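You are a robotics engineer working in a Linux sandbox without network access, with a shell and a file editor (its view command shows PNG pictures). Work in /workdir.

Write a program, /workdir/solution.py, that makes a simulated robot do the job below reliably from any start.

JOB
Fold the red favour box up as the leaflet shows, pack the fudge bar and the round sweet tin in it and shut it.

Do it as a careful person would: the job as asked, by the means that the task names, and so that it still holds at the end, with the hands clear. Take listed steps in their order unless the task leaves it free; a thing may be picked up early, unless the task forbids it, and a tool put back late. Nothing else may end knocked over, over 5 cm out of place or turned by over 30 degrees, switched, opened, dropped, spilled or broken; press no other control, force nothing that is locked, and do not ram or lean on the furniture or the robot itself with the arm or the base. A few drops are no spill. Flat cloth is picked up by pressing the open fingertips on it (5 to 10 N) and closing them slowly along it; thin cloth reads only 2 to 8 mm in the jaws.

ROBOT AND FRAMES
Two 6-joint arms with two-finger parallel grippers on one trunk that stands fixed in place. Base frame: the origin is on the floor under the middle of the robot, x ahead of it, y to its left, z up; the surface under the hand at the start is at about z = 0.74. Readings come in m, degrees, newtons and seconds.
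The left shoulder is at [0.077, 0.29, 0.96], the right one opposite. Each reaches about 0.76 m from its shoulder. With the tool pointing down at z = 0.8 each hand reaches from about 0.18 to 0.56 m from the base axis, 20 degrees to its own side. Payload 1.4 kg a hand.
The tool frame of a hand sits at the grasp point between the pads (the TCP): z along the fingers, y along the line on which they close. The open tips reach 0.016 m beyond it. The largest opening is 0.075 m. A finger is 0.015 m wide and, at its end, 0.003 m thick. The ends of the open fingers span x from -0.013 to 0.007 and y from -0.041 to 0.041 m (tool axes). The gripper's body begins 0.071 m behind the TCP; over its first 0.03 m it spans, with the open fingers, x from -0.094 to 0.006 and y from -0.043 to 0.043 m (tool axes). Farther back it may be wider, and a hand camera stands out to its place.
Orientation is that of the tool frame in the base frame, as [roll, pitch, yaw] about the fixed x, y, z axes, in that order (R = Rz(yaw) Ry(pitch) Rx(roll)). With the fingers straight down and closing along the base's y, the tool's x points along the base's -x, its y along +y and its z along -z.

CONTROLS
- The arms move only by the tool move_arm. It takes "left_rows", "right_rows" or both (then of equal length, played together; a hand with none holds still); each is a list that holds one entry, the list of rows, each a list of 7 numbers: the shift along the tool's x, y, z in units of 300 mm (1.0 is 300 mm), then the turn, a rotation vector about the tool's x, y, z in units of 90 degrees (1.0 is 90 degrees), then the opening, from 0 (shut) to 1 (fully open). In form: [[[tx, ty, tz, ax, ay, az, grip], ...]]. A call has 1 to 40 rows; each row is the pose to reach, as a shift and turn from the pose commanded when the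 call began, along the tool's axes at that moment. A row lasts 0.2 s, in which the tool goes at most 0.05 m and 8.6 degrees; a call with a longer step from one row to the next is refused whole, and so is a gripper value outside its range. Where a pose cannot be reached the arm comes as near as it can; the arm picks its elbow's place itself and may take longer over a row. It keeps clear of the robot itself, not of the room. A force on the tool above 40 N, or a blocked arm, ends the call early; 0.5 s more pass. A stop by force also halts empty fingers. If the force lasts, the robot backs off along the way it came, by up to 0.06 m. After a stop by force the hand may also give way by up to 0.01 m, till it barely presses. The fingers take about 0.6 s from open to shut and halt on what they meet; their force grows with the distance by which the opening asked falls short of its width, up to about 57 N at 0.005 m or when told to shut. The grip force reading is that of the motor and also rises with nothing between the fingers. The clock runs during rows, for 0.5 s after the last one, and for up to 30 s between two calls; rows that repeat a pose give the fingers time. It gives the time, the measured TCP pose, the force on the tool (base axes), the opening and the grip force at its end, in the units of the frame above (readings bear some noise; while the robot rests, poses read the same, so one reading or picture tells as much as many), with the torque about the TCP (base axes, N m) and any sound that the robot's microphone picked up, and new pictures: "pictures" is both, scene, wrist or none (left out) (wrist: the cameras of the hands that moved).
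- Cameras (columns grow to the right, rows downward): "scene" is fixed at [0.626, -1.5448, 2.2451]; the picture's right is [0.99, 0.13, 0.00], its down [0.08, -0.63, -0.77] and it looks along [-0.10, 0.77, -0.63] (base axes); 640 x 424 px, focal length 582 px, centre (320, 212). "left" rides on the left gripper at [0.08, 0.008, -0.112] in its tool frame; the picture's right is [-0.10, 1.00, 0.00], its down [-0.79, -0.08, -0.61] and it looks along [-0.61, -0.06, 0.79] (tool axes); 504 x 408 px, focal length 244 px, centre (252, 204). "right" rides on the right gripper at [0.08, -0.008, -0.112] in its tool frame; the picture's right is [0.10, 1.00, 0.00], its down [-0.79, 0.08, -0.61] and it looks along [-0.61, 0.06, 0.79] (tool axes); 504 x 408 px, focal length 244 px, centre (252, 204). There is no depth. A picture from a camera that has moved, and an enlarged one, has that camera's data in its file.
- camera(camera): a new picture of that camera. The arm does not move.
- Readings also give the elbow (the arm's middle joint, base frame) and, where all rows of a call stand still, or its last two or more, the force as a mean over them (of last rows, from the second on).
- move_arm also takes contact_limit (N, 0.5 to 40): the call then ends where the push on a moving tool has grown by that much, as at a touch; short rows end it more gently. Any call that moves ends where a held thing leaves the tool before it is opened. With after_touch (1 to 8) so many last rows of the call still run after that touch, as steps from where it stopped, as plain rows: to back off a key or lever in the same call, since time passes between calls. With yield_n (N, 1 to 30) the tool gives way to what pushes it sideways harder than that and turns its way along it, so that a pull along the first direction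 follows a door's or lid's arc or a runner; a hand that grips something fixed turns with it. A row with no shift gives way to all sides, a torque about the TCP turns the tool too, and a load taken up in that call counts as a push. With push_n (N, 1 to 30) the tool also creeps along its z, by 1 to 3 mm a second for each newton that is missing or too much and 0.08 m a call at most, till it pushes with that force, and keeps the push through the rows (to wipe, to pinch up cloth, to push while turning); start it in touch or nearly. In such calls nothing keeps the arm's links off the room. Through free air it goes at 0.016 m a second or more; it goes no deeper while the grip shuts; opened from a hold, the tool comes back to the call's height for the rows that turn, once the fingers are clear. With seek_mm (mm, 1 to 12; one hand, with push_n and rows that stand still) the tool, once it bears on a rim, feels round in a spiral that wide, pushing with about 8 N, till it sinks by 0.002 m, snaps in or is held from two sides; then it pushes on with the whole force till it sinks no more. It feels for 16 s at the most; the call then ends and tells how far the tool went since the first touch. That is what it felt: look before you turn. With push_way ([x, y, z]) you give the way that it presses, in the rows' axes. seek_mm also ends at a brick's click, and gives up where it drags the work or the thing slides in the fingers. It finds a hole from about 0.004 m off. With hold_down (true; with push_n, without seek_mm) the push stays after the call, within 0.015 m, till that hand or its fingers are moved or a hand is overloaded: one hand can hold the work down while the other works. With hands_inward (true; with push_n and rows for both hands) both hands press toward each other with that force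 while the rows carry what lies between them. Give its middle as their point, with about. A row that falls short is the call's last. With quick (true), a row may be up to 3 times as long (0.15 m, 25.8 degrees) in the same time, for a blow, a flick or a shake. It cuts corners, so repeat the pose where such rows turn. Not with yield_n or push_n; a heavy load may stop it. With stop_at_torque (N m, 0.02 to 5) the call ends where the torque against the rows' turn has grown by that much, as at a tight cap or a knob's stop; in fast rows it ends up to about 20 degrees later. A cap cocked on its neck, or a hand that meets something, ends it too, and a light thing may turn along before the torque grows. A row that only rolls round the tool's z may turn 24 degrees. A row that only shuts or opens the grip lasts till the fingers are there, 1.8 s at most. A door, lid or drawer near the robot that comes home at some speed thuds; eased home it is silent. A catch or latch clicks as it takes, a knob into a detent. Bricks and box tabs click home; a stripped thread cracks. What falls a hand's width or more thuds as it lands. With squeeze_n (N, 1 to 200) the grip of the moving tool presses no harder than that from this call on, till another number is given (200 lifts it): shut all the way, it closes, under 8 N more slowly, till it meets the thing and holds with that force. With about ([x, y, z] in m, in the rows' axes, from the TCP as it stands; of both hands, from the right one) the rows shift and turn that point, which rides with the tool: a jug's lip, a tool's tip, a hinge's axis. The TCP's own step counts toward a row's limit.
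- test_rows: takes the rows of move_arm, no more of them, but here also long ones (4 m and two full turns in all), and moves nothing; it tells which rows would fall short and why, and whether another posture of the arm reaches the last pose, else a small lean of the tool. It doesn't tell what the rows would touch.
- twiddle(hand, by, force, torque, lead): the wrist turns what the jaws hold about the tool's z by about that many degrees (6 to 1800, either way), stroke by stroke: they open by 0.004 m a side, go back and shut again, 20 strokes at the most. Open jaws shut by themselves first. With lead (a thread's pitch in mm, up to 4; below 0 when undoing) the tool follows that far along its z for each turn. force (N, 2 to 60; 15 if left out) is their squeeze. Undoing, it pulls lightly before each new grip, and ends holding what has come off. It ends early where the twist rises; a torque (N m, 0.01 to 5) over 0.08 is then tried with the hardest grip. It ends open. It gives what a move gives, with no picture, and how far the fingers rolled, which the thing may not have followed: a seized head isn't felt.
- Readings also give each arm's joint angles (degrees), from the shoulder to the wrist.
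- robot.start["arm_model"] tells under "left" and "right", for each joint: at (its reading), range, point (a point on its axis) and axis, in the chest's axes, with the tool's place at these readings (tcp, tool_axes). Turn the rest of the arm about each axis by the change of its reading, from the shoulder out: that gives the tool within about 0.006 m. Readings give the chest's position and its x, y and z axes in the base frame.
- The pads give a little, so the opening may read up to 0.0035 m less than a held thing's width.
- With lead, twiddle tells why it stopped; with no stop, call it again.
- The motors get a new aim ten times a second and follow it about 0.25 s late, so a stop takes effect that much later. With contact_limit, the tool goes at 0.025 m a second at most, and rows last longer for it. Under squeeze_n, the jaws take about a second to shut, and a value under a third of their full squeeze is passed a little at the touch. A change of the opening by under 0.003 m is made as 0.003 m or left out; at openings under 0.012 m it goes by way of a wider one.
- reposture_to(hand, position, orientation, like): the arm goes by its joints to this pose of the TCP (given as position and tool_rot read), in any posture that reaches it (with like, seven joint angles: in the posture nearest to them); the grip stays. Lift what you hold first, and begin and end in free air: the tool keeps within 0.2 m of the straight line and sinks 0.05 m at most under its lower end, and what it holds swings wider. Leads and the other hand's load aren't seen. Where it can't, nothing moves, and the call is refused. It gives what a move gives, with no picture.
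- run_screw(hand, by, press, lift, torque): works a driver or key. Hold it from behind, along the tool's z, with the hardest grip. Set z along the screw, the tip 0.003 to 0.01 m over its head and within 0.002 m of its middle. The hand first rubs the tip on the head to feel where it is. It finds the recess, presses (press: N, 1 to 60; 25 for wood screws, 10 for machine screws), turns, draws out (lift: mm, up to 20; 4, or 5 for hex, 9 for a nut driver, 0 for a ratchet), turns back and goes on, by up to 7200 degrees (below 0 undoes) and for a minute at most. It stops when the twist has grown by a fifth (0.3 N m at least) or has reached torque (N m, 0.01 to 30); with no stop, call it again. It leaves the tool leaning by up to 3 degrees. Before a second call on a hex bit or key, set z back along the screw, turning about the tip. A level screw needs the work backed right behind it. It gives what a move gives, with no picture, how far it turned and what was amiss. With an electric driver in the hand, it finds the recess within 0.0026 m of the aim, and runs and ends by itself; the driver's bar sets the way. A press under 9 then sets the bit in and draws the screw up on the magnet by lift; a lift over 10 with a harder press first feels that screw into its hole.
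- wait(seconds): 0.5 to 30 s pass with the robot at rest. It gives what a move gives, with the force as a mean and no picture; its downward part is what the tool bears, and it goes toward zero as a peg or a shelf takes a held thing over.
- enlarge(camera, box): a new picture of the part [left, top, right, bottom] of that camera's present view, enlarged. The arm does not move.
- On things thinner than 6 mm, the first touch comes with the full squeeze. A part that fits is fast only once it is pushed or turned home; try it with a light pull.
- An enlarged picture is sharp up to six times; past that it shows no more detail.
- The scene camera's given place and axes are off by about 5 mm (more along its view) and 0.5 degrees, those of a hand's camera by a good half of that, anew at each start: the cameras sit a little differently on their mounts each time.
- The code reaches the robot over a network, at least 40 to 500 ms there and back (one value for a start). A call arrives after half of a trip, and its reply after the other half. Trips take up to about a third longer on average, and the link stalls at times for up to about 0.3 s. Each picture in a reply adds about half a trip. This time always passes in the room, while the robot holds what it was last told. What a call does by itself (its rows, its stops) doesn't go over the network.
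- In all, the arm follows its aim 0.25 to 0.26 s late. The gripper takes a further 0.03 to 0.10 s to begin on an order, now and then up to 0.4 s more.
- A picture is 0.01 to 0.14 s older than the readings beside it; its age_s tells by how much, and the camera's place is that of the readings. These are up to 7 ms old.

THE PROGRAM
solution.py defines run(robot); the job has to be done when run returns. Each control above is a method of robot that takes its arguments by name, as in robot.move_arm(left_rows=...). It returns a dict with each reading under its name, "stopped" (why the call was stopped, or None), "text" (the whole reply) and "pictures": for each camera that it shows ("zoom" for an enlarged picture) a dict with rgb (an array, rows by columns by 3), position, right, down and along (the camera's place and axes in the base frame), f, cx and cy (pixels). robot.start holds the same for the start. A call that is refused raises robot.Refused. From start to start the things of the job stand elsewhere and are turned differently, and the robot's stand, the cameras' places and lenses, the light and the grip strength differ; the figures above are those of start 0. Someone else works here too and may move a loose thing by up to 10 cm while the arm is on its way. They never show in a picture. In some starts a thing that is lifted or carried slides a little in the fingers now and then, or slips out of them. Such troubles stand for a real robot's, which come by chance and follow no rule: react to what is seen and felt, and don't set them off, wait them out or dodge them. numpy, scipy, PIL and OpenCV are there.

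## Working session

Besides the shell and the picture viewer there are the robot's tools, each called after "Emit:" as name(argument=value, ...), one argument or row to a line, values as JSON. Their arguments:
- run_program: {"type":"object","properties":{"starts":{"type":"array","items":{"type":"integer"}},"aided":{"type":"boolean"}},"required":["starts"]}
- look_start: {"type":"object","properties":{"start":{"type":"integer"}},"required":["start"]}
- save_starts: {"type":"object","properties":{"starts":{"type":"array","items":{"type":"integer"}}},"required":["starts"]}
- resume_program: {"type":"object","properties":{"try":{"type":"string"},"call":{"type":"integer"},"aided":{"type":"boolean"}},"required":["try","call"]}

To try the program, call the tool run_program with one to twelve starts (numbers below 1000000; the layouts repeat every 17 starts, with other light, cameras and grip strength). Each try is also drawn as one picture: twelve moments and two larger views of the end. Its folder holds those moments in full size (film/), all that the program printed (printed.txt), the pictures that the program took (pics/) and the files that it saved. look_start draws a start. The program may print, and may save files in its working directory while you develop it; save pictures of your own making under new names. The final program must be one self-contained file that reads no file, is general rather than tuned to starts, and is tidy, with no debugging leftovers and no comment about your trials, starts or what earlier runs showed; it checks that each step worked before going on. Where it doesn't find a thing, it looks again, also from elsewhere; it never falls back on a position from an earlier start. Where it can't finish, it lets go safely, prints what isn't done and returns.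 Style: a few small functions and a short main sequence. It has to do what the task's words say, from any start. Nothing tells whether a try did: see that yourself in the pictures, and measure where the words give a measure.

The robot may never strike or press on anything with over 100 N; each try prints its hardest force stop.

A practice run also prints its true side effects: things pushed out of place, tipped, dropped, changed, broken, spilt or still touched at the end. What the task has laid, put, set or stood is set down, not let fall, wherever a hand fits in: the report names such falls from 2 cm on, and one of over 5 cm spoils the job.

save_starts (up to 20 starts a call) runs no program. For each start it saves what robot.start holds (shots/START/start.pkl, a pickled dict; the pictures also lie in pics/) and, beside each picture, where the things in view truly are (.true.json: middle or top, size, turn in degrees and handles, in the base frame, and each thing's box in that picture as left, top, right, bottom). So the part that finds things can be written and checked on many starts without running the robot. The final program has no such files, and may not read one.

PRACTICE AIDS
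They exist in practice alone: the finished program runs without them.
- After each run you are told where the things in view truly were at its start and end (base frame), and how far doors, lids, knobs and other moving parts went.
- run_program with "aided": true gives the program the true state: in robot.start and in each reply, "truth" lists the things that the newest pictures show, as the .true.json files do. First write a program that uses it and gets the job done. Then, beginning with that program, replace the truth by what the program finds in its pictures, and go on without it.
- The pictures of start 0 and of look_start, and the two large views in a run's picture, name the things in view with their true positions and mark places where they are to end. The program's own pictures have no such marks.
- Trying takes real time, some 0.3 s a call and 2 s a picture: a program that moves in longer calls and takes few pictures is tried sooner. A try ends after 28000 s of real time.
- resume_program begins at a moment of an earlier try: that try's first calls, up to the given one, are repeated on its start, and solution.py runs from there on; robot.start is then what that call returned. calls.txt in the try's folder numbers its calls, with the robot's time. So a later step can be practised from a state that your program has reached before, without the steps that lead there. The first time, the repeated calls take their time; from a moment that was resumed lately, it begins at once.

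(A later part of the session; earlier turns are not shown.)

```bash
cd /workdir/dev; sed -n 199,262p exp.py
```

```text
def st_redo(rig):
    a=rig.left;sync(rig);a.move([pose(-.1*rig.box[:3,0])@a.goal]);look(rig.right);show(a)
def st_toB(rig):
    b=rig.left;hold_front(b,.0,10);carry(b,*BOX);let_go(b);look(b);park(b)
def st_w2(rig):
    global BOX
    sync(rig);park(rig.left);o=BOX;BOX=(.36,.245,-52);cheat(rig,fw=79,bw=72,llw=10);BOX=o
def st_fing(rig):
    a=rig.left;p=DEV['scene'];at=np.array([.33,.12,.93]);d=unit((p['position']-at))
    print(d)
    A=np.concatenate([tips_at(at,closing_along(g*d)) for g in(1,-1)]);c=a.strain(Step(A,rig.panels()))[1].sum(0);T=A[c.argmin()];print(c.min())
    a.travel(T,jaws=0);zoom(rig,apply(inv(rig.box)@a.tool,(-.02,0,-.045)),.085)
    pickle.dump((a.tool,p),open('fing.pkl','wb'));park(a)
def shoulder(b,side,s):
    rig=b.rig;sync(rig);B=rig.box
    def P(p): return B@hand_at(p,(s*sin(LEAN),sin(PITCH),-cos(LEAN)),s*X,SHOULDER)
    def spot(k): p=apply(inv(B)@rig.panels({'back wall':k})[f'{side} back ear'],(s*.1426,.1267,0));p[0]=s*.115;return p
    k=rig.tracker.angle('back wall')
    W=[(spot(k)+(0,.012,.02),(0,0,0)),(spot(k)+(0,.012,0),(0,-2,-6)),(spot((k+90)/2)+(0,.004,0),(0,-3,-10)),(spot(91)+(0,-.004,0),(0,-2,-14)),(spot(91)+(0,-.004,0),(0,-1,-25))]
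    T=[P(w[0]) for w in W];F=[B[:3,:3]@w[1] for w in W]
    b.travel(T[0],jaws=0);b.trim()
    for i,j in((1,4),(4,5)): b.move(T[i:j],force=F[i:j],pace=.005,point=SHOULDER if j<5 else (-.06,0,0));show(b,'bars')
    zoom(rig,(s*.05,0,.06),.12,(-s*.25,-.1,.07));look(rig.other(b));show(b)
def st_sh(rig): rig.right.shift(.06*Z);off(rig.left);shoulder(rig.left,'left',-1)
def st_b1(rig): bars(rig.left,'left',-1)

def hold_side(b,side,s,y=0):
    rig=b.rig;B=rig.box;A=np.concatenate([B@tips_at((s*.1047,y,.026),closing_along(g*X)) for g in(1,-1)]);A=A[A[:,2,2]<-cos(40)]
    cost=b.strain(Step(A,rig.panels(),-10*Z,.01,True))[1].sum(0);T=A[cost.argmin()];print('hold',b.hand[0],cost.min().round(),(-T[:3,2]@B[:3,:3]).round(1))
    b.travel(pose(.06*Z)@T,jaws=.04);b.move([T,T],jaws=[.04,0]);show(b,'closed')
def st_top(rig):
    a=rig.right;sync(rig);park(rig.left);P=tips_at(apply(rig.box,(.104,0,.068)),leaning(rig,(.2,-.4,.9),25));c=a.strain(Step(P,rig.panels(),-10*Z))[1].sum(0);T=P[c.argmin()]
    a.travel(pose(.02*Z)@T,jaws=0);a.trim();a.move([T,T],force=[0*Z,-20*Z]);look(rig.left);show(a,'top');off(a);look(rig.left);show(a)
def st_e2(rig):
    hold_side(rig.right,'right',1);rig.right.move([rig.right.goal],force=-10*Z)
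    for end,e in(('back',1),('front',-1)): sweep(rig.left,f'left {end} ear',(-155,e*(102 if e>0 else 92)),162)
def st_rl(rig):
    a=rig.left;s=-1;side='left';b=rig.right;sync(rig);B=rig.box;n=f'{side} inner wall';G=b.goal;E=B@pose(-s*.108*X)
    S=[free(rig,(s*x,0,z),k and chain(side,*k)) for x,z,k in((268,14,None),(192,14,(30,4,3)),(188,40,(34,8,7)))]
    S+=[touch(rig,n,(s*x,0),chain(side,*k),f,off) for x,k,f,off in((200,(42,6,5),1,0),(203,(60,7,6),1.5,0),(205,(78,8,7),2,0),(205,(96,10,8),2.5,0),(205,(70,3,2),0,0),(205,(42,0,0),0,8))]
    P=plan(a,S,side);a.travel(P[0],jaws=0);b.move([pose(.002*Z)@E@spin(Y,-s*12)@inv(E)@G]);show(b,'tilted')
    go(a,S,P,1,2);b.move([G,G],force=[0*Z,-15*Z]);go(a,S,P,2,7);b.shoot();show(a,'raised');go(a,S,P,7,9,.02);look(b);show(a)
def st_sl(rig): roll_side(rig.left,'left',-1);let_go(rig.right);look(rig.right)
def close(a,at,half):
    rig=a.rig;sh=a.shoot();t=rig.tracker;t.state[JITTER]=0;T,M=t.camera(sh,t.state);p=apply(inv(T@M)@rig.box,at);u,v=project(sh,p);w=sh.focal*half/p[2]
    save(rig.call('enlarge',camera=a.hand,box=[int(np.clip(u-w*1.25,0,470)),int(np.clip(v-w,0,380)),int(np.clip(u+w*1.25,30,504)),int(np.clip(v+w,30,408))])['pictures']['zoom']['rgb'])
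def peek(a,eye,at):
    rig=a.rig;M=rig.tracker.mounts[a.hand];e,p=apply(rig.box,[eye,at]);A=ATTITUDES[(ATTITUDES@M)[:,:3,2]@unit(p-e)>cos(25)];P=pose(e)@A@pose(-M[:3,3])
    up=np.array([apply(inv(T@M),p)[1] for T in P]);P=P[up<-.01];c=a.strain(Step(P,rig.panels(),0*Z,JAWS))[1].sum(0);print('peek',c.min().round());a.travel(P[c.argmin()])
def st_top(rig):
    a=rig.right;b=rig.left;sync(rig);close(b,(.1,-.03,.003),.035)
    A=leaning(rig,(.1,-.3,.9),25);P=tips_at(apply(rig.box,(.099,0,.068)),A[abs(A[:,:3,0]@rig.box[:3,0])>.7]);c=a.strain(Step(P,rig.panels(),-10*Z))[1].sum(0);T=P[c.argmin()];print(c.min(),T[:3,:3].T@rig.box[:3,:3])
    a.travel(pose(.02*Z)@T,jaws=0);a.trim()
    for f in(10,20,30): a.move([T,T],force=[-f*Z/2,-f*Z]);look(b);show(a,'top')
    off(a);close(b,(.1,-.03,.003),.035);show(a)
    hold_side(a,'right',1);T=a.goal
    for w in(.0088,.013,.0095): a.move([T]*3,jaws=w,force=-20*Z*(w<.01));look(b);show(a,w)
    close(b,(.1,-.03,.003),.035);let_go(a);look(b);show(a)

def st_sr(rig): roll_side(rig.right,'right',1)
def st_pr(rig): seat(rig.right,'right',1);off(rig.left);look(rig.left)
def st_sl(rig): roll_side(rig.left,'left',-1)
def st_pl(rig): seat(rig.left,'left',-1)
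```

```bash
cd /workdir/dev; cat sim.py; cat v1.py
```

```text
"""Local MuJoCo stand-in for the robot API (dev only)."""
import mujoco,pickle,json,sys,copy
from scipy.spatial import ConvexHull
from PIL import Image
exec(open('/workdir/dev/src/a_geom.py').read())
import util
LINKS=[(T[:3,3],a) for T,a in zip(LINK_SHIFTS,LINK_AXES)]
KP=np.array([400,400,400,22,15,15.]);KD=np.array([25,25,18,1.2,.7,.3]);DEAD=np.array([.05,.25,.2,.5,.55,.5])
def S(v): return ' '.join(f'{x:.6g}' for x in np.ravel(v))
def quat(T): return S(np.roll(Rotation.from_matrix(T[:3,:3]).as_quat(),1))
def prism(o,t=CARD/2): return np.r_[o+t*Z,o-t*Z]
def boxv(c,h): return np.array([np.add(c,np.multiply(h,(a,b,d))) for a in(-1,1) for b in(-1,1) for d in(-1,1)])
def cyl(a,b,r,n=10):
    a,b=np.array(a,float),np.array(b,float);u=unit(np.cross(b-a,[.3,.5,.8]));v=unit(np.cross(b-a,u))
    return np.array([p+r*(u*cos(t)+v*sin(t)) for p in(a,b) for t in np.arange(n)*360/n])
SECT=[(16,-5,4.7,0,2.2),(13,-7.5,6.1,0,2.5),(-71,-75,7,1.5,17.5),(-10,-28,5.5,2,5.4),(-35,-54,6,2.5,15),(-71,-54,6,3,20),(-45,-71,5,3,18),(-51,-94,5,3,20),(-71,-94,5,3,20),(-35,-54,5,3,14),(-45,-71,5,3,19),(-60,-71,5,3,19)]
def fing(i,j,sd): return np.array([(x,sd*y,z) for z,x0,x1,y0,y1 in SECT[i:j+1] for x in(x0,x1) for y in(y0,y1)])/1000
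RED=(200,55,45);DARK=(60,58,56)
class Refused(Exception): pass
class Sim:
    Refused=Refused
    def __init__(s,n,box=None,K=3.3,yld=29,mu=.7,mucard=.4,rho=.6,seed=None,err=1):
        rng=s.rng=np.random.default_rng(n if seed is None else seed);st=util.start(n%17);tr=util.truth(n%17);s.yld=np.radians(yld)
        b=tr['red favour box'];box=box or (*b['centre'][:2],b['yaw'])
        s.vis=[];A=[];s.sc=st['pictures']['scene']
        def mesh(body,v,col,name=None,cls='hand',draw=True):
            k=len(A);A.append(f'<mesh name="m{k}" vertex="{S(v)}"/>')
            if draw: s.vis.append((body,v,col))
            return f'<geom name="{name or body}#{k}" type="mesh" mesh="m{k}" class="{cls}"/>'
        def bx(body,c,h,col,cls,name=None,draw=True):
            A.append('')
            if draw: s.vis.append((body,boxv(c,h),col))
            return f'<geom name="{name or body}#{len(A)-1}" type="box" pos="{S(c)}" size="{S(h)}" class="{cls}"/>'
        def cap(body,a,b,r,col,name):
            A.append('');s.vis.append((body,cyl(a,b,r),col));return f'<geom name="{name}#{len(A)-1}" type="capsule" fromto="{S([a,b])}" size="{r}" class="hand"/>'
        def panel(nm):
            p=PANELS[nm];o=p.outline;g=''
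            if nm=='floor':
                s.vis.append((nm,prism(o),RED));g=bx(nm,(0,0,0),(.099,.0665,.0014),RED,'card',draw=False)
                for sd in(1,-1):
                    g+=bx(nm,(sd*.106,0,0),(.0022,.0665,.0014),RED,'card',draw=False)
                    for y,h in((0,.02),(.058,.0085),(-.058,.0085)): g+=bx(nm,(sd*.1014,y,0),(.0024,h,.0014),RED,'card',draw=False)
                head=f'<body name="floor" pos="{box[0]} {box[1]} {TABLE+CARD/2}" quat="{quat(pose(turn=box[2]*Z))}"><freejoint name="floor"/><site name="lefta" pos="-.1013 0 .0018"/><site name="righta" pos=".1013 0 .0018"/>'
            else:
                if len(o)==4:
                    s.vis.append((nm,prism(o),RED));h=np.ptp(o,axis=0)/2+CARD/2*Z
                    if 'inner' in nm:h[1]=.0615
                    g=bx(nm,(o.max(0)+o.min(0))/2,h,RED,'card',draw=False)
                else: g=mesh(nm,prism(o),RED,cls='card')
                if 'inner' in nm:
                    for y in(.0348,-.0348): g+=bx(nm,(np.sign(o[0,0])*.245,y,0),(.0015,.0135,.0012),(220,200,190),'card')
                    g+=f'<site name="{nm.split()[0]}b" pos="{np.sign(o[0,0])*.2435} 0 0"/>'
                l=apply(inv(p.hinge),o);k=K*np.ptp(l[abs(l[:,1])<1e-4,0])*(.5 if 'top' in nm or 'inner' in nm else 1)
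                head=f'<body name="{nm}"><joint name="{nm}" pos="{S(p.hinge[:3,3])}" axis="{S(p.hinge[:3,0])}" stiffness="{k}" damping="{k*.02}" frictionloss="{k*.075}" solimpfriction=".999 .9999 .001" solreffriction=".004 1" armature="4e-5" range="{-6 if "ear" in nm else -2} 171"/>'
            return head+g+''.join(panel(c) for c in PANELS if PANELS[c].parent==nm)+'</body>'
        s.off={};s.shift={};s.mount={};s.tmount={};arms='';act=''
        for h in FOOT:
            s.off[h]=np.r_[rng.normal(0,.15,3),rng.normal(0,1.8,3)]*err;s.shift[h]=np.r_[np.radians(s.off[h][3])*.24,0,0]+rng.normal(0,.002,3)*err
            T=pose(st[h+'_position'],Rotation.from_euler('xyz',st[h+'_tool_rot'],degrees=True).as_rotvec(degrees=True));p=st['pictures'][h]
            s.mount[h]=inv(T)@pose(p['position'],Rotation.from_matrix(np.stack([p['right'],p['down'],p['along']],1)).as_rotvec(degrees=True))
            s.tmount[h]=s.mount[h]@pose(rng.normal(0,.0025,3)*err,rng.normal(0,.2,3)*err)
            a='';H=h[0].upper()
            for i,(sh,ax) in enumerate(LINKS):
                nm=f'{h}{i}';a+=f'<body name="{nm}" gravcomp="1" pos="{S(FOOT[h]+s.shift[h] if i==0 else sh)}"><inertial pos="{S(CENTRES[i])}" mass="{max(.2,MASSES[i])}" diaginertia=".002 .002 .002"/><joint name="{nm}" axis="{S(ax)}" damping="{KD[i]}" armature=".01" frictionloss="{np.radians(DEAD[i])*KP[i]*rng.uniform(.8,1.25)}" solimpfriction=".999 .9999 .001" solreffriction=".004 1"/>'
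                act+=f'<position name="{nm}" joint="{nm}" kp="{KP[i]}"/>'
                if i==1:a+=cap(nm,(0,0,.05),(0,0,.264),.035,(225,225,225),H+'upper')
                if i==2:a+=cap(nm,(-.06,0,.04),(-.06,0,.245),.032,(225,225,225),H+'fore')
                if i==3:a+=cap(nm,(-.045,0,.01),(-.06,0,.074),.03,DARK,H+'wrist')
                if i==4:a+=cap(nm,(0,0,-.01),(0,0,.06),.03,DARK,H+'motor')
            a+=f'<body name="{h}" gravcomp="1" pos="{S(-WRIST)}">'+bx(h,(-.044,0,-.086),(.05,.043,.015),DARK,'hand',H+'rails')+bx(h,(.04,0,-.116),(.045,.012,.005),DARK,'hand',H+'bracket',False)
            a+=mesh(h,apply(s.mount[h],boxv((0,0,-.012),(.021,.021,.012)))*(1,1,1)-s.mount[h][1,3]*Y,DARK,H+'camera')
            for sd in(1,-1):
                nm=f'{h}f{sd}';a+=f'<body name="{nm}" gravcomp="1"><inertial pos="0 0 -.05" mass=".07" diaginertia="1e-4 1e-4 1e-4"/><joint name="{nm}" type="slide" axis="0 {sd} 0" range="0 .0375" damping="40" armature="1"/>'+''.join(mesh(nm,fing(i,j,sd),DARK,H+f'f{sd:+d}'[:2]+t).replace('/>',' friction=".5"/>' if t else '/>') for i,j,t in((0,2,''),(3,5,'mid'),(6,8,'top'),(9,11,'sh')))+'</body>'
            arms+=a+'</body>'*7;act+=f'<position name="{h}g" joint="{h}f1" kp="45600" forcerange="-114 114"/>'
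        f,t=tr['fudge bar'],tr['round sweet tin'];mid=(np.array(f['centre'])+t['centre'])/2;d=np.subtract(f['centre'],t['centre'])
        items=f'<body name="board" pos="{S(mid[:2])} .7445" euler="0 0 {np.degrees(np.arctan2(d[1],d[0]))}"><freejoint/>'+bx('board',(0,0,0),(.11,.07,.0045),(225,190,130),'item')+'</body>'
        items+=f'<body name="fudge" pos="{S(f["centre"][:2])} .7585" euler="0 0 {f["yaw"]}"><freejoint name="fudge"/>'+bx('fudge',(0,0,0),(.045,.022,.0095),(205,220,235),'item')+'</body>'
        items+=f'<body name="tin" pos="{S(t["centre"][:2])} .759"><freejoint name="tin"/>'+mesh('tin',cyl((0,0,-.01),(0,0,.01),.027,20),(30,30,70),cls='item')+'</body>'
        blank=panel('floor');xml=f'''<mujoco><option timestep=".002" integrator="implicitfast" cone="elliptic" impratio="30" tolerance="1e-7"/>
<default><geom solref=".005 1" solimp=".98 .999 .0005"/><default class="card"><geom density="{rho/CARD}" friction="{mucard}"/></default><default class="item"><geom density="800" friction=".5"/></default><default class="hand"><geom density="1" friction="{mu}" contype="2" conaffinity="1"/></default></default>
<asset>{''.join(A)}</asset><worldbody><geom name="table#" type="plane" pos="0 0 {TABLE}" size="2 2 1" friction=".4"/>{bx('world',(-.03,0,.88),(.16,.47,.04),(30,30,30),'item','beam')}{blank}{arms}{items}</worldbody>
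<equality><joint joint1="leftf1" joint2="leftf-1" solref=".004 1" solimp=".99 .999 .001"/><joint joint1="rightf1" joint2="rightf-1" solref=".004 1" solimp=".99 .999 .001"/>{''.join(f'<connect name="{n}" site1="{n}a" site2="{n}b" active="false" solref=".02 1" solimp=".97 .97 .001"/>' for n in FOOT)}</equality><actuator>{act}</actuator></mujoco>'''
        m=s.m=mujoco.MjModel.from_xml_string(xml);d=s.d=mujoco.MjData(m)
        s.ci=np.array([m.joint(c).qposadr[0] for c in CREASES]);s.qi={h:np.array([m.joint(f'{h}{i}').qposadr[0] for i in range(6)]) for h in FOOT};s.ai={h:m.actuator(h+'0').id for h in FOOT}
        s.rest=np.zeros(16);s.cmd={};s.q={};s.g={h:JAWS for h in FOOT};s.gnow=dict(s.g);s.touch={};s.hook=None
        for h in FOOT:
            s.cmd[h]=pose(st[h+'_position'],Rotation.from_euler('xyz',st[h+'_tool_rot'],degrees=True).as_rotvec(degrees=True));s.q[h]=joints_for(h,s.cmd[h])
            d.qpos[s.qi[h]]=d.ctrl[s.ai[h]:s.ai[h]+6]=np.radians(s.q[h]+s.off[h])
            for sd in(1,-1): d.joint(f'{h}f{sd}').qpos=JAWS/2
        s.faces=[]
        for body,v,col in s.vis:
            Hh=ConvexHull(v);E=np.unique(Hh.equations.round(5),axis=0)
            for e in E:
                P=v[abs(v@e[:3]+e[3])<3e-5]
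                if len(P)<3: continue
                u=unit(P[0]-P.mean(0));P=P[np.argsort(np.arctan2((P-P.mean(0))@np.cross(e[:3],u),(P-P.mean(0))@u))];c=col
                if col==RED and abs(e[2])<.5:
                    mid=P.mean(0)*(1,1,0)+e[:3]*.001
                    if not any(((mid-o.outline)*np.cross(np.roll(o.outline,-1,0)-o.outline,Z)).sum(1).max()<0 for o in PANELS.values()): c=(105,75,55)
                if body=='tin' and e[2]>.5:c=(235,235,235)
                s.faces.append((m.body(body).id,P,e[:3],np.array(c)))
        s.step(.1);s.start=s.reply();s.start['pictures']={c:s.picture(c) for c in('scene','left','right')}
    def step(s,dt,to={}):
        m,d=s.m,s.d;n=max(1,round(dt/.01));q0={h:s.q[h].copy() for h in FOOT}
        for k in range(n):
            for h in FOOT:
                if h in to: s.q[h]=q0[h]+(to[h]-q0[h])*(k+1)/n
                a=s.ai[h];d.ctrl[a:a+6]+=(np.radians(s.q[h]+s.off[h])-d.ctrl[a:a+6])*.09
                s.gnow[h]+=np.clip(s.g[h]-s.gnow[h],-.00125,.00125);d.ctrl[a+6]=s.gnow[h]/2-(.003 if s.gnow[h]==0 else 0)
            mujoco.mj_step(m,d,5)
            q=d.qpos[s.ci];s.rest=np.clip(s.rest,.62*(q-s.yld),q+1.1*s.yld);m.qpos_spring[s.ci]=np.clip(s.rest,.96*q-.22,q+.22)
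            if k%10==9:
                for h in FOOT:
                    if norm(d.site(h+'a').xpos-d.site(h+'b').xpos)<.0012: d.eq_active[m.equality(h).id]=1
                for key,f in s.contacts().items(): s.touch[key]=max(s.touch.get(key,0),norm(f))
        if s.hook: s.hook(s)
    def contacts(s):
        m,d=s.m,s.d;o={};f=np.zeros(6)
        for i in np.nonzero((m.geom_contype[d.contact.geom]==2).any(1))[0]:
            c=d.contact[i];mujoco.mj_contactForce(m,d,i,f);a,b=[m.geom(g).name.split('#')[0] for g in c.geom];sg=1
            if m.geom_contype[c.geom[0]]!=2:a,b,sg=b,a,-1
            o[a,b]=o.get((a,b),0)+sg*f[:3]@c.frame.reshape(3,3)
        return o
    def body(s,n):
        b=s.d.body(n);T=pose(b.xpos);T[:3,:3]=b.xmat.reshape(3,3);return T
    def links(s,h): return link_poses(h,np.degrees(s.d.qpos[s.qi[h]])-s.off[h])
    def wrench(s,h): return np.r_[-sum([f for (a,b),f in s.contacts().items() if a[0]==h[0].upper()],np.zeros(3)),0,0,0]
    def reply(s,stopped=None,text=''):
        r=dict(stopped=stopped,text=text,clock=s.d.time)
        for h in FOOT:
            T=s.links(h)[-1];w=s.wrench(h)
            r.update({h+'_position':T[:3,3].round(4).tolist(),h+'_tool_rot':Rotation.from_matrix(T[:3,:3]).as_euler('xyz',degrees=True).round(1).tolist(),h+'_ft_force':w[:3].tolist(),h+'_torque':w[3:].tolist(),
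                      h+'_gripper_width':round(2*float(s.d.joint(h+'f1').qpos[0]),4),h+'_grip_force':round(abs(s.d.actuator_force[s.ai[h]+6])/2,1)})
        r['truth']=[dict(name='red favour box '+c,now=float(np.degrees(s.d.qpos[i]))) for c,i in zip(CREASES,s.ci)]
        for b,n in(('floor','red favour box'),('fudge','fudge bar'),('tin','round sweet tin')):
            B=s.body(b);r['truth'].append(dict(name=n,centre=B[:3,3].tolist(),yaw=np.degrees(np.arctan2(B[1,0],B[0,0])),tilt=round(np.degrees(np.arccos(min(1,B[2,2]))))))
        return r
    def move_arm(s,left_rows=None,right_rows=None,squeeze_n=None,pictures=None):
        R={h:np.array(r[0]) for h,r in(('left',left_rows),('right',right_rows)) if r};C=dict(s.cmd);stopped=None;text=''
        for h,r in R.items():
            P=[np.eye(4)]+[pose(x[:3]*.3,x[3:6]*90) for x in r]
            if len(r)>40 or any(norm((a-b)[:3,3])>.05 or norm(turn_of(inv(a)@b))>8.6 for a,b in zip(P,P[1:])): raise Refused('step')
            if squeeze_n: s.m.actuator_forcerange[s.ai[h]+6,0]=-2*min(57,squeeze_n)
        s.step(.1)
        for k in range(len(r)):
            to={}
            for h,r in R.items():
                T=C[h]@pose(r[k,:3]*.3,r[k,3:6]*90);to[h]=np.clip(joints_for(h,T),LOWEST-1,HIGHEST+1);s.cmd[h]=link_poses(h,to[h])[-1];s.g[h]=r[k,6]*JAWS
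                if abs(s.cmd[h]-T).max()>.003: text='approached as far as the arm can'
            s.step(.2,to)
            for h in R:
                if norm(s.wrench(h)[:3])>40: stopped=f'force {s.wrench(h)[:3].round()}';s.cmd[h]=s.links(h)[-1];s.q[h]=joints_for(h,s.cmd[h])
            if stopped or text: break
        s.step(.5);return s.reply(stopped,text)
    def reposture_to(s,hand,position,orientation):
        s.cmd[hand]=pose(position,Rotation.from_euler('xyz',orientation,degrees=True).as_rotvec(degrees=True));q=joints_for(hand,s.cmd[hand])
        s.step(.1+abs(q-s.q[hand]).max()/60,{hand:q});s.step(.4);return s.reply()
    def wait(s,seconds): s.step(seconds);return s.reply()
    def camera(s,camera): s.step(.1);return dict(s.reply(),pictures={camera:s.picture(camera)})
    def enlarge(s,camera,box): return dict(s.reply(),pictures={'zoom':s.picture(camera,box)})
    def picture(s,c,box=None):
        if c=='scene':
            p=s.sc;C=pose(p['position']);C[:3,:3]=np.stack([p['right'],p['down'],p['along']],1);Ct=C;f,W,H=p['f'],640,424
        else: C=s.links(c)[-1]@s.mount[c];Ct=s.body(c)@s.tmount[c];f,W,H=243.6,504,408
        cx,cy=W/2,H/2
        if box: k=W/(box[2]-box[0]);f*=k;cx=(cx-box[0])*k;cy=(cy-box[1])*k;H=round((box[3]-box[1])*k)
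        return dict(rgb=s.render(Ct,f,cx,cy,W,H),position=C[:3,3],right=C[:3,0],down=C[:3,1],along=C[:3,2],f=f,cx=cx,cy=cy)
    def render(s,C,f,cx,cy,W,H,ss=2):
        f,cx,cy,W,H=f*ss,cx*ss,cy*ss,W*ss,H*ss;I=inv(C);u=((np.arange(W)+.5-cx)/f).astype(np.float32);v=((np.arange(H)+.5-cy)/f).astype(np.float32)
        im=np.empty((H,W,3),np.uint8);im[:]=(170,182,184);zb=np.zeros((H,W),np.float32);TT={};sun=I[:3,:3]@unit(np.array([-.3,-.4,1]))
        for b,P,n,col in s.faces:
            if b not in TT: TT[b]=I@s.body(b)
            T=TT[b];n=T[:3,:3]@n;P=P@T[:3,:3].T+T[:3,3];dd=n@P[0]
            if dd>-1e-6 or P[:,2].max()<.02: continue
            if P[:,2].min()<.02:
                Q=[]
                for a,c in zip(P,np.roll(P,-1,0)):
                    if a[2]>=.02:Q.append(a)
                    if (a[2]<.02)!=(c[2]<.02):Q.append(a+(c-a)*(.02-a[2])/(c[2]-a[2]))
                P=np.array(Q)
            U=P[:,:2]/P[:,2:]*f+(cx-.5,cy-.5);lo=np.maximum(U.min(0),0).astype(int);hi=np.minimum(U.max(0)+2,(W,H)).astype(int)
            if (hi<=lo).any(): continue
            M=np.zeros((hi-lo)[::-1],np.uint8);cv2.fillConvexPoly(M,((U-lo)*16).round().astype(np.int32),1,shift=4)
            n32=(n/dd).astype(np.float32);w=np.minimum(n32[0]*u[None,lo[0]:hi[0]]+n32[1]*v[lo[1]:hi[1],None]+n32[2],np.float32(1/P[:,2].min()));z=zb[lo[1]:hi[1],lo[0]:hi[0]];M=(M>0)&(w>z);z[M]=w[M]
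            im[lo[1]:hi[1],lo[0]:hi[0]][M]=col*(.7+.3*(n@sun))
        return cv2.resize(im,(W//ss,H//ss),interpolation=cv2.INTER_AREA)
    def view(s,eye,at,f=700,W=400,H=300):
        z=unit(np.subtract(at,eye));x=unit(np.cross(z,Z));C=pose(eye);C[:3,:3]=np.stack([x,np.cross(z,x),z],1);return s.render(C,f,W/2,H/2,W,H)
    def set_angles(s,a):
        for k,v in a.items():
            for c,i in zip(CREASES,s.ci):
                if k in c: s.d.qpos[i]=np.radians(v);s.m.qpos_spring[i]=np.radians(max(0,v-4))
        s.step(.3)
from base import *
import time
def arms_of(d):
    return {h:(joints_for(h,pose(d[h+'_position'],Rotation.from_euler('xyz',d[h+'_tool_rot'],degrees=True).as_rotvec(degrees=True))),d[h+'_gripper_width']) for h in FOOT}
def overlay(t,v,x,due,ok):
    im=v.rgb.copy();im[np.isfinite(v.cover)]//=2
    for q,o in zip(t.edges(v,x)[0][:len(due)][due],ok[due]): cv2.circle(im,tuple(q.round().astype(int).tolist()),2,(0,255,0) if o else (0,0,255),-1)
    return im
if __name__=='__main__':
  ims=[]
  for s in range(17):
    d=util.start(s);A=arms_of(d);t0=time.time()
    t=Tracker({c:(inv(link_poses(c,A[c][0])[-1]) if c in A else np.eye(4))@camera_of(p) for c,p in d['pictures'].items()})
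    V=[View(c,d['pictures'][c],A) for c in('left','right','scene')]
    for v in V: t.hide_robot(v)
    t.reset(FLOOR,(.02,.02,.0003,.1,.1,5),(.35,0,TABLE+CARD/2,0,0,0));t.reset(ANGLES,.3)
    g=t.search(V,t.state,.35,180);t1=time.time();x,P,due,ok=t.fit(V,g,(30,20,12,6,3,3));L=LAY[s]
    print(s,(g[[0,1,5]]-L)*(1000,1000,1),(x[[0,1,5]]-L)*(1000,1000,1),ok.sum(1),due.sum(1),round(t1-t0,1),round(time.time()-t1,1))
    if s in(0,11,16): ims+=[overlay(t,v,x,a,b) for v,a,b in zip(V,due,ok)]
  util.montage(ims,3,'/workdir/pics/z.png',.7)
```

View /workdir/pics/lay.png

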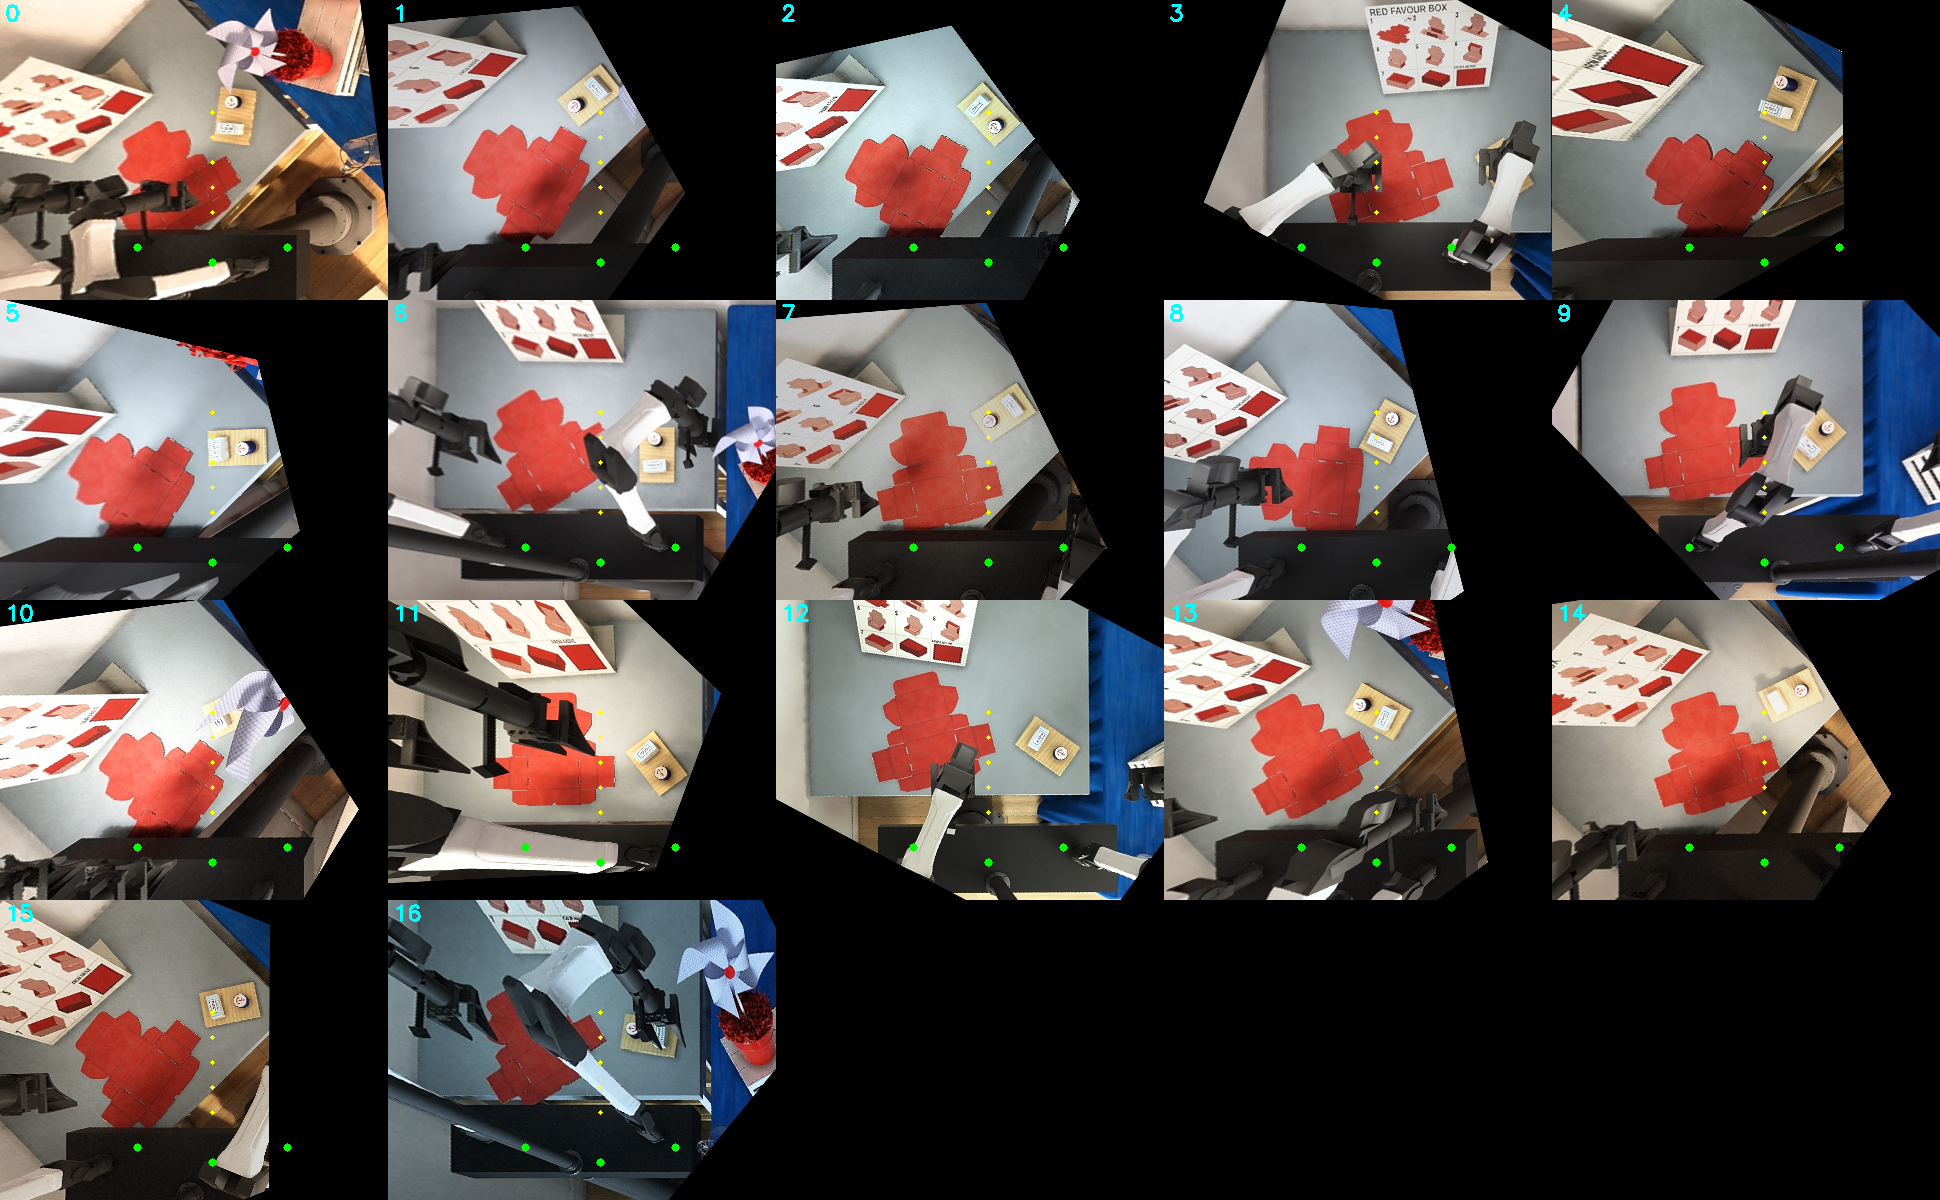

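```bash
cd /workdir/dev; sed -n 263,276p exp.py; cat ../shots/0/pics/000_scene.true.json | python3 -c "
import json,sys
for t in json.load(sys.stdin)['things']:
    if 'favour box ' not in t['name']: print(t)
"; ls ../runs | tail -3; ls ../runs/050_start15; df -h /workdir | tail -1; nproc; free -g
```

```text
def let_go(b): T=b.tool;b.move([T,T,pose(.06*Z)@T],jaws=[b.jaws,.04,.04])
def slide(a,side,s):
    rig=a.rig;B=rig.box;A=np.concatenate([B@tips_at((s*.1047,-.01,.022),closing_along(g*X)) for g in(1,-1)]);A=A[A[:,2,2]<-cos(40)]
    T=A[a.strain(Step(A,rig.panels(),-10*Z,.01,True))[1].sum(0).argmin()];U=pose(.02*Z)@T
    a.travel(pose(.06*Z)@T,jaws=.04)
    for n in(7,10,10):
        a.move([U,U],jaws=[.03,0],squeeze_n=n);show(a,'gripped');a.move([U,U,pose(-.005*Z)@U],force=[-12*Z,-24*Z,-27*Z]);a.shoot();show(a,'slid')
        a.move([a.tool]*2,jaws=[0,.03],squeeze_n=200)
        if tang(f'{side} wall top')>79: break
    a.move([U,U,U],jaws=[.03,0,0],force=[0*Z,0*Z,-16*Z]);a.shoot();show(a,'firm');a.move([a.tool]*2,jaws=[0,.03])
    a.move([pose(.06*Z)@T]);look(a);show(a)
def st_slide(rig): sync(rig);slide(rig.left,'left',-1);let_go(rig.right);park(rig.right)
def st_w5(rig):
    sync(rig);park(rig.left);rig.robot.d.eq_active[:]=1;cheat(rig,llw=10,**{k:90 for k in 'fw bw rfe rbe lfe lbe row low rwt lwt riw liw'.split()})
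{'name': 'red favour box', 'centre': [0.265, 0.124, 0.741], 'size': [0.216, 0.133, 0.003], 'yaw': -60.0, 'tilt': 0, 'foot_top_z': [0.74, 0.743], 'box': [255, 217, 306, 256]}
{'name': 'fudge bar', 'centre': [0.551, -0.088, 0.758], 'size': [0.09, 0.044, 0.019], 'yaw': -94.0, 'tilt': 0, 'foot_top_z': [0.749, 0.768], 'box': [340, 265, 356, 288]}
{'name': 'round sweet tin', 'centre': [0.655, -0.102, 0.759], 'size': [0.054, 0.054, 0.02], 'yaw': -98.0, 'tilt': 0, 'foot_top_z': [0.749, 0.769], 'box': [370, 275, 385, 289]}
048_start15
049_start15
050_start15
calls.txt
film
film.png
log.txt
mark_shut.pkl
pics
printed.txt
shot281.pkl
shot288.pkl
shot290.pkl
shot293.pkl
shot296.pkl
shot299.pkl
shot304.pkl
solution.py
z1.png
z2.png
z3.png
z4.png
/dev/vda        252G  2.2G   79G   3% /
2
               total        used        free      shared  buff/cache   available
Mem:               3           0           3           0           0           3
Swap:              0           0           0
```

```bash
cd /workdir/dev; python3 - <<'EOF'
import re
s=open('src/c_motion.py').read()
head='''# ---------------------------------------------------------------- moving the arms

STIFFNESS = np.array([400, 400, 400, 22, 15, 15])
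SLACK = np.array([0.05, 0.25, 0.2, 0.5, 0.55, 0.5])
BEAM = np.array([(-0.2, -0.49, 0.82), (0.15, 0.49, 0.93)])
JOINT_MARGIN = np.array([20, 20, 20, 20, 35, 15])
ATTITUDES = np.array([spin(Z, side) @ spin(Y, 180 - tilt) @ spin(Z, roll + side) for tilt in range(0, 100, 12)
                      for side in np.arange(0, 360, 360 / max(1, round(30 * sin(tilt)))) for roll in range(0, 360, 20)])


class Step(NamedTuple):
    """A pose for the tool, or several to choose from, with the force that a point of the tool is to exert there."""

    pose: np.ndarray
    jaws: float = 0
    force: np.ndarray = np.zeros(3)
    point: np.ndarray = TIP * Z
    panels: dict = None
    touching: bool = False
    holding: bool = False


def tips_at(place, attitudes=ATTITUDES):
    """Tool poses that have the fingertips' middle at this place."""
    return pose(place) @ attitudes @ pose(-TIP * Z)


def closing_along(axis, tolerance=0):
    """The attitudes in which the jaws close along this axis."""
    if tolerance:
        return ATTITUDES[abs(ATTITUDES[:, :3, 1] @ axis) > cos(tolerance)]
    along = np.cross(axis, Z + 0.01 * X)
    return np.concatenate([hand_at((0, 0, 0), along, np.cross(way, along), (0, 0, 0)) @ spin(Y, np.arange(0, 360, 4))
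                           for way in (axis, -axis)])


def distance_to_panel(name, T, points):
    points = apply(inv(T), points)
    return np.hypot(beside(name, points).clip(0), points[:, 2]) - CARD / 2


class Arm:
    """One arm. It takes true tool poses and allows for its errors, its joints' friction and their softness."""

    def __init__(self, rig, hand):
        self.rig, self.hand = rig, hand
        self.side = 1 if hand == "right" else -1
        self.jaws, self.has_box = self.width, False
        self.restart()

    def restart(self):
        self.command, self.aim = self.reading(), self.joints
        self.slack, self.preload = np.zeros(6), np.zeros(6)

    def synchronise(self):
        """Tell the robot the present pose outright, so that rows count from a known command."""
        self.rig.call("reposture_to", hand=self.hand, position=self.reading()[:3, 3].tolist(),
                      orientation=list(self.rig.readings[self.hand + "_tool_rot"]))
        self.restart()

    def reading(self):
        readings = self.rig.readings
        turn = Rotation.from_euler("xyz", readings[self.hand + "_tool_rot"], degrees=True)
        return pose(readings[self.hand + "_position"], turn.as_rotvec(degrees=True))

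    @property
    def other(self):
        return self.rig.right if self is self.rig.left else self.rig.left

    @property
    def width(self):
        return self.rig.readings[self.hand + "_gripper_width"]

    @property
    def joints(self):
        return joints_for(self.hand, self.reading())

    def links(self, joints):
        return self.rig.tracker.links(self.hand, joints)

    @property
    def tool(self):
        return self.links(self.joints)[-1]

    @property
    def goal(self):
        return self.links(self.aim)[-1]

    def solve(self, T):
        """The motor angles at which the tool is truly at T."""
        joints = joints_for(self.hand, T)
        for _ in range(4):
            offset = inv(self.links(joints)[..., -1, :, :]) @ link_poses(self.hand, joints)[..., -1, :, :]
            joints = joints_for(self.hand, T @ offset)
        return joints

    def move(self, *steps, pace=0.02, **options):
        """Go through these steps in straight lines."""
        rows, before = [], self.goal
        for step in steps:
            start, end = self.solve(np.array([before, step.pose]))
            preload = np.degrees(joint_torques(link_poses(self.hand, end), apply(step.pose, step.point), step.force) / STIFFNESS)
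            way = max(norm((step.pose - before)[:3, 3]), 0.003 * abs(end - start).max())
            for share in np.linspace(0, 1, 2 + int(way / pace))[1:]:
                rows.append((self.solve(blend(before, step.pose, share)), self.preload + share * (preload - self.preload),
                             self.jaws + share * (step.jaws - self.jaws)))
            before, self.preload, self.jaws = step.pose, preload, step.jaws
        self.follow(rows, **options)

    def trim(self):
        """Make up for what the joints fell short of their aim."""
        miss = self.aim - self.joints
        self.preload = self.preload + miss
        self.slack = np.clip(self.slack + 2 * miss, -SLACK, SLACK)
        self.follow([(self.aim, self.preload, self.jaws)])

    def follow(self, rows, **options):
        """Run rows of joint angles, joint preload and jaw width."""
        steps = [(self.command, 0)]
        for joints, preload, width in rows:
            self.slack, self.aim = np.clip(self.slack + 4 * (joints - self.aim), -SLACK, SLACK), joints
            A, B = steps[-1][0], link_poses(self.hand, np.clip(joints + self.slack + preload, LOWEST, HIGHEST))[-1]
            parts = 1 + int(max(norm((B - A)[:3, 3]) / 0.048, norm(turn_of(inv(A) @ B)) / 8.3))
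            steps += [(blend(A, B, (i + 1) / parts), width) for i in range(parts)]
        del steps[0]
        while steps:
            rows = [np.r_[D[:3, 3] / 0.3, turn_of(D) / 90, np.clip(width / JAWS, 0, 1)].tolist()
                    for T, width in steps[:40] for D in [inv(self.command) @ T]]
            reply = self.rig.call("move_arm", **{self.hand + "_rows": [rows]}, **options)
            lost = re.search(r"row (\\d+).*left the tool", reply["text"])
            if lost:
                self.command, steps = self.reading(), steps[min(int(lost[1]), len(steps) - 1):]
            elif reply["stopped"] or "approached as far" in reply["text"]:
                self.restart()
                raise Failed(f"the {self.hand} hand was stopped on its way")
            else:
                self.command, steps = steps[len(rows) - 1][0], steps[len(rows):]

    def gaps(self, links, width, panels):
        """How far each ball of this arm is from the card, and from the other arm, the robot's beam and the room."""
        big = BALL_RADIUS > 0.005
        others = hull(self.other.links(self.other.joints), self.other.width)[big]
        balls = hull(links, width).reshape(-1, 3)
        card = [distance_to_panel(name, T, balls) for name, T in (panels or self.rig.panels()).items()]
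        hard = [(cdist(balls, others) - (BALL_RADIUS + BALL_BERTH)[big]).min(1) - np.resize(BALL_BERTH, len(balls)),
                norm(balls - balls.clip(*BEAM), axis=1), self.rig.room.gap(balls)]
        return np.reshape([np.min(card, 0), np.min(hard, 0)], (2, -1, len(BALL_RADIUS))) - BALL_RADIUS

    def strain(self, step):
        """The joint angles for each pose of a step, and its costs: in the joints, near card and near hard things."""
        poses = (pose(-0.003 * unit(step.force) * (not step.holding)) @ step.pose).reshape(-1, 4, 4)
        joints = joints_for(self.hand, poses)
        links = link_poses(self.hand, joints)
        give = np.degrees(joint_torques(links, apply(poses, step.point), step.force) / STIFFNESS)
        motors = joints + give - self.rig.tracker.state[ERRORS[self.hand]][6:12]
        play = (np.minimum(motors - LOWEST, HIGHEST - motors) / JOINT_MARGIN).min(1)
        costs = np.zeros((3, len(joints)))
        costs[0] = np.where(play > 0, 60 * (1 - play).clip(0)**4 + (give**2).sum(1) / 30, IMPOSSIBLE)
        gaps = self.gaps(links[play > 0], max(step.jaws, CARD), step.panels)
        gaps[0] += step.touching * abs(BALL_SIDE) * BALL_MARGIN
        costs[1:, play > 0] = [[30], [300]] * ((BALL_MARGIN - gaps) / (BALL_MARGIN + 0.002)).max(2).clip(0)**4
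        return joints, costs

    def plan(self, *steps):
        """These steps with one pose of each, chosen so that the arm is at ease all the way and turns little."""
        total, before, trail = np.zeros(1), self.aim[None], []
        for step in steps:
            joints, costs = self.strain(step)
            good = np.sort(np.argsort(costs.sum(0))[:500])
            turn = cdist(joints[good], before, "sqeuclidean") / (25 if trail else 150)**2
            ways = total + turn + turn**2 / 2
            if step.holding:
                ways[~np.eye(len(good), dtype=bool)] = np.inf
            total, before = ways.min(1) + costs.sum(0)[good], joints[good]
            trail.append((step, good, ways.argmin(1)))
        if total.min() >= IMPOSSIBLE:
            raise Failed(f"the {self.hand} hand cannot reach its work")
        best, chosen = total.argmin(), []
        for step, good, source in reversed(trail):
            chosen.insert(0, step._replace(pose=step.pose.reshape(-1, 4, 4)[good[best]]))
            best = source[best]
        return chosen

    def clearance(self, joints, width):
        """How far each ball is from anything, at each of these motor angles."""
        return self.gaps(self.links(joints), width, None).min(0)

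'''
i=s.index('    def sweep_of');j=s.index('    def travel')
mid=s[i:j].replace('self.room(','self.clearance(')
tail='''    def travel(self, step):
        """Go to a step's pose through free air."""
        end = self.solve(step.pose)
        if (end < LOWEST - 1).any() or (end > HIGHEST + 1).any():
            raise Failed(f"the {self.hand} hand cannot reach its place")
        leave, arrive = self.escape(self.aim, self.jaws), self.escape(end, step.jaws)
        way = [(joints, self.jaws) for joints in leave[::-2][::-1]]
        way += [(joints, step.jaws) for joints in [*self.route(leave[-1], arrive[-1], step.jaws), *arrive[::-2], end]]
        self.jaws, self.preload = step.jaws, np.zeros(6)
        self.follow([(joints, self.preload, width) for joints, width in way])

    def begin(self, *steps):
        """Plan these steps, travel to the first and return the others."""
        first, *others = self.plan(*steps)
        self.travel(first)
        return others


'''
head=head.replace("ATTITUDES = np","IMPOSSIBLE = 1e4\nATTITUDES = np")
open('src/c_motion.py','w').write(head+mid+tail)
g=open('src/a_geom.py').read()
g=g.replace("from collections import namedtuple","from typing import NamedTuple").replace('''Panel = namedtuple("Panel", "parent hinge outline")
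''','''class Panel(NamedTuple):
    parent: str
    hinge: np.ndarray
    outline: np.ndarray
''')
open('src/a_geom.py','w').write(g)
EOF
grep -h -A3 "NOTE\|SOUND" ../runs/0[34]*_start15/log.txt | grep "NOTE\|SOUND" | sed 's/[0-9.]\+/N/g' | sort | uniq -c | sort -rn | cut -c1-260 | head -20; cat ../runs/050_start15/calls.txt | tail -3 | cut -c1-200; ls ../runs/050_start15/pics | tail -4; python3 -c "
from PIL import Image;import glob
print({Image.open(f).size for f in glob.glob('../runs/050_start15/pics/*.png')})"
```

```text
     10   NOTE N the left forearm leant on something, up to N N
      4   SOUND N heard click, click
      4   NOTE N heard: click, click
      3   NOTE N stopped in row N (left hand): the force on the tool passed its limit at N N (the readings are from after the stop); the commanded pose is now the measured one
      2   NOTE N stopped in row N (right hand): the held thing left the tool; the commanded pose is now the measured one
      2   NOTE N stopped in row N (right hand): the force on the tool passed its limit at N N (the readings are from after the stop); the commanded pose is now the measured one
      1   NOTE N right hand out of reach, approached as far as the arm can: row N (row N: the arm would meet the other arm; short by N m and N degrees)
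      1   NOTE N left hand out of reach, approached as far as the arm can: row N (row N: the arm would meet the other arm; short by N m and N degrees)
302 594.4 s move_arm
303 614.9 s wait
304 615.0 s camera
358_zoom.json
358_zoom.png
363_right.json
363_right.png
{(504, 408), (640, 424)}
```

```bash
cd /workdir/dev; grep -A1 "leant" ../runs/0[2345]*_start15/log.txt | cut -c9-170; cat ../runs/050_start15/printed.txt | head -5
```

```text
031_start15/log.txt:  NOTE 144 the left forearm leant on something, up to 8 N
031_start15/log.txt-144 bars l tip -207 39 8 err -3 3 1 F 0 2 2 w0.0/38 [381 236 3 -90 1] rfe:75 rbe:77 llw:12 
031_start15/log.txt:  NOTE 145 the left forearm leant on something, up to 13 N
031_start15/log.txt-145 bars l tip -206 38 6 err -2 2 -1 F -1 1 4 w0.0/39 [381 236 4 -90 2] 

031_start15/log.txt:  NOTE 148 the left forearm leant on something, up to 13 N
031_start15/log.txt:  NOTE 149 the left forearm leant on something, up to 12 N
031_start15/log.txt-150 4 r tip 114 -6 74 err 11 -7 -3 F 5 0 4 w69.4/0 [388 240 1 -87 0] rfe:107 rbe:120 row:95 rwt:32 riw:12 rlw:96 lbe:80 llw:18 
031_start15/log.txt:  NOTE 151 the left forearm leant on something, up to 5 N
031_start15/log.txt-152 5 r tip 101 -5 65 err 8 -6 1 F 10 -3 9 w58.6/0 [388 240 -0 -87 0] fw:74 rfe:103 rbe:122 rwt:44 riw:45 rlw:119 
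031_start15/log.txt:  NOTE 153 the left forearm leant on something, up to 6 N
031_start15/log.txt-154 6 r tip 82 -2 53 err -10 -2 3 F 5 -2 7 w49.8/0 [388 240 -0 -87 0] rfe:94 rbe:98 row:91 rwt:24 riw:91 rlw:62 
031_start15/log.txt:  NOTE 155 the left forearm leant on something, up to 5 N
031_start15/log.txt-156 7 r tip 86 1 48 err -9 1 14 F 1 -5 23 w40.4/10 [388 240 -0 -87 0] rfe:91 rbe:90 rwt:20 riw:101 
031_start15/log.txt:  NOTE 157 the left forearm leant on something, up to 5 N
031_start15/log.txt-158 8 r tip 90 -1 42 err -6 -1 16 F 3 -5 28 w36.5/42 [388 240 -0 -87 0] rfe:90 row:90 rwt:18 riw:108 
031_start15/log.txt:  NOTE 159 the left forearm leant on something, up to 5 N
031_start15/log.txt-160 9 r tip 92 1 42 err -13 1 18 F 2 -7 28 w33.4/38 [388 240 -0 -87 0] riw:110 rlw:51 

031_start15/log.txt:  NOTE 164 the left forearm leant on something, up to 6 N
031_start15/log.txt-165 free r tip 90 -15 92 err -3 0 -1 F 0 1 -1 w38.7/0 [387 225 11 -87 6] rfe:87 rbe:88 row:80 rwt:26 riw:78 lbe:70 low:6 
```

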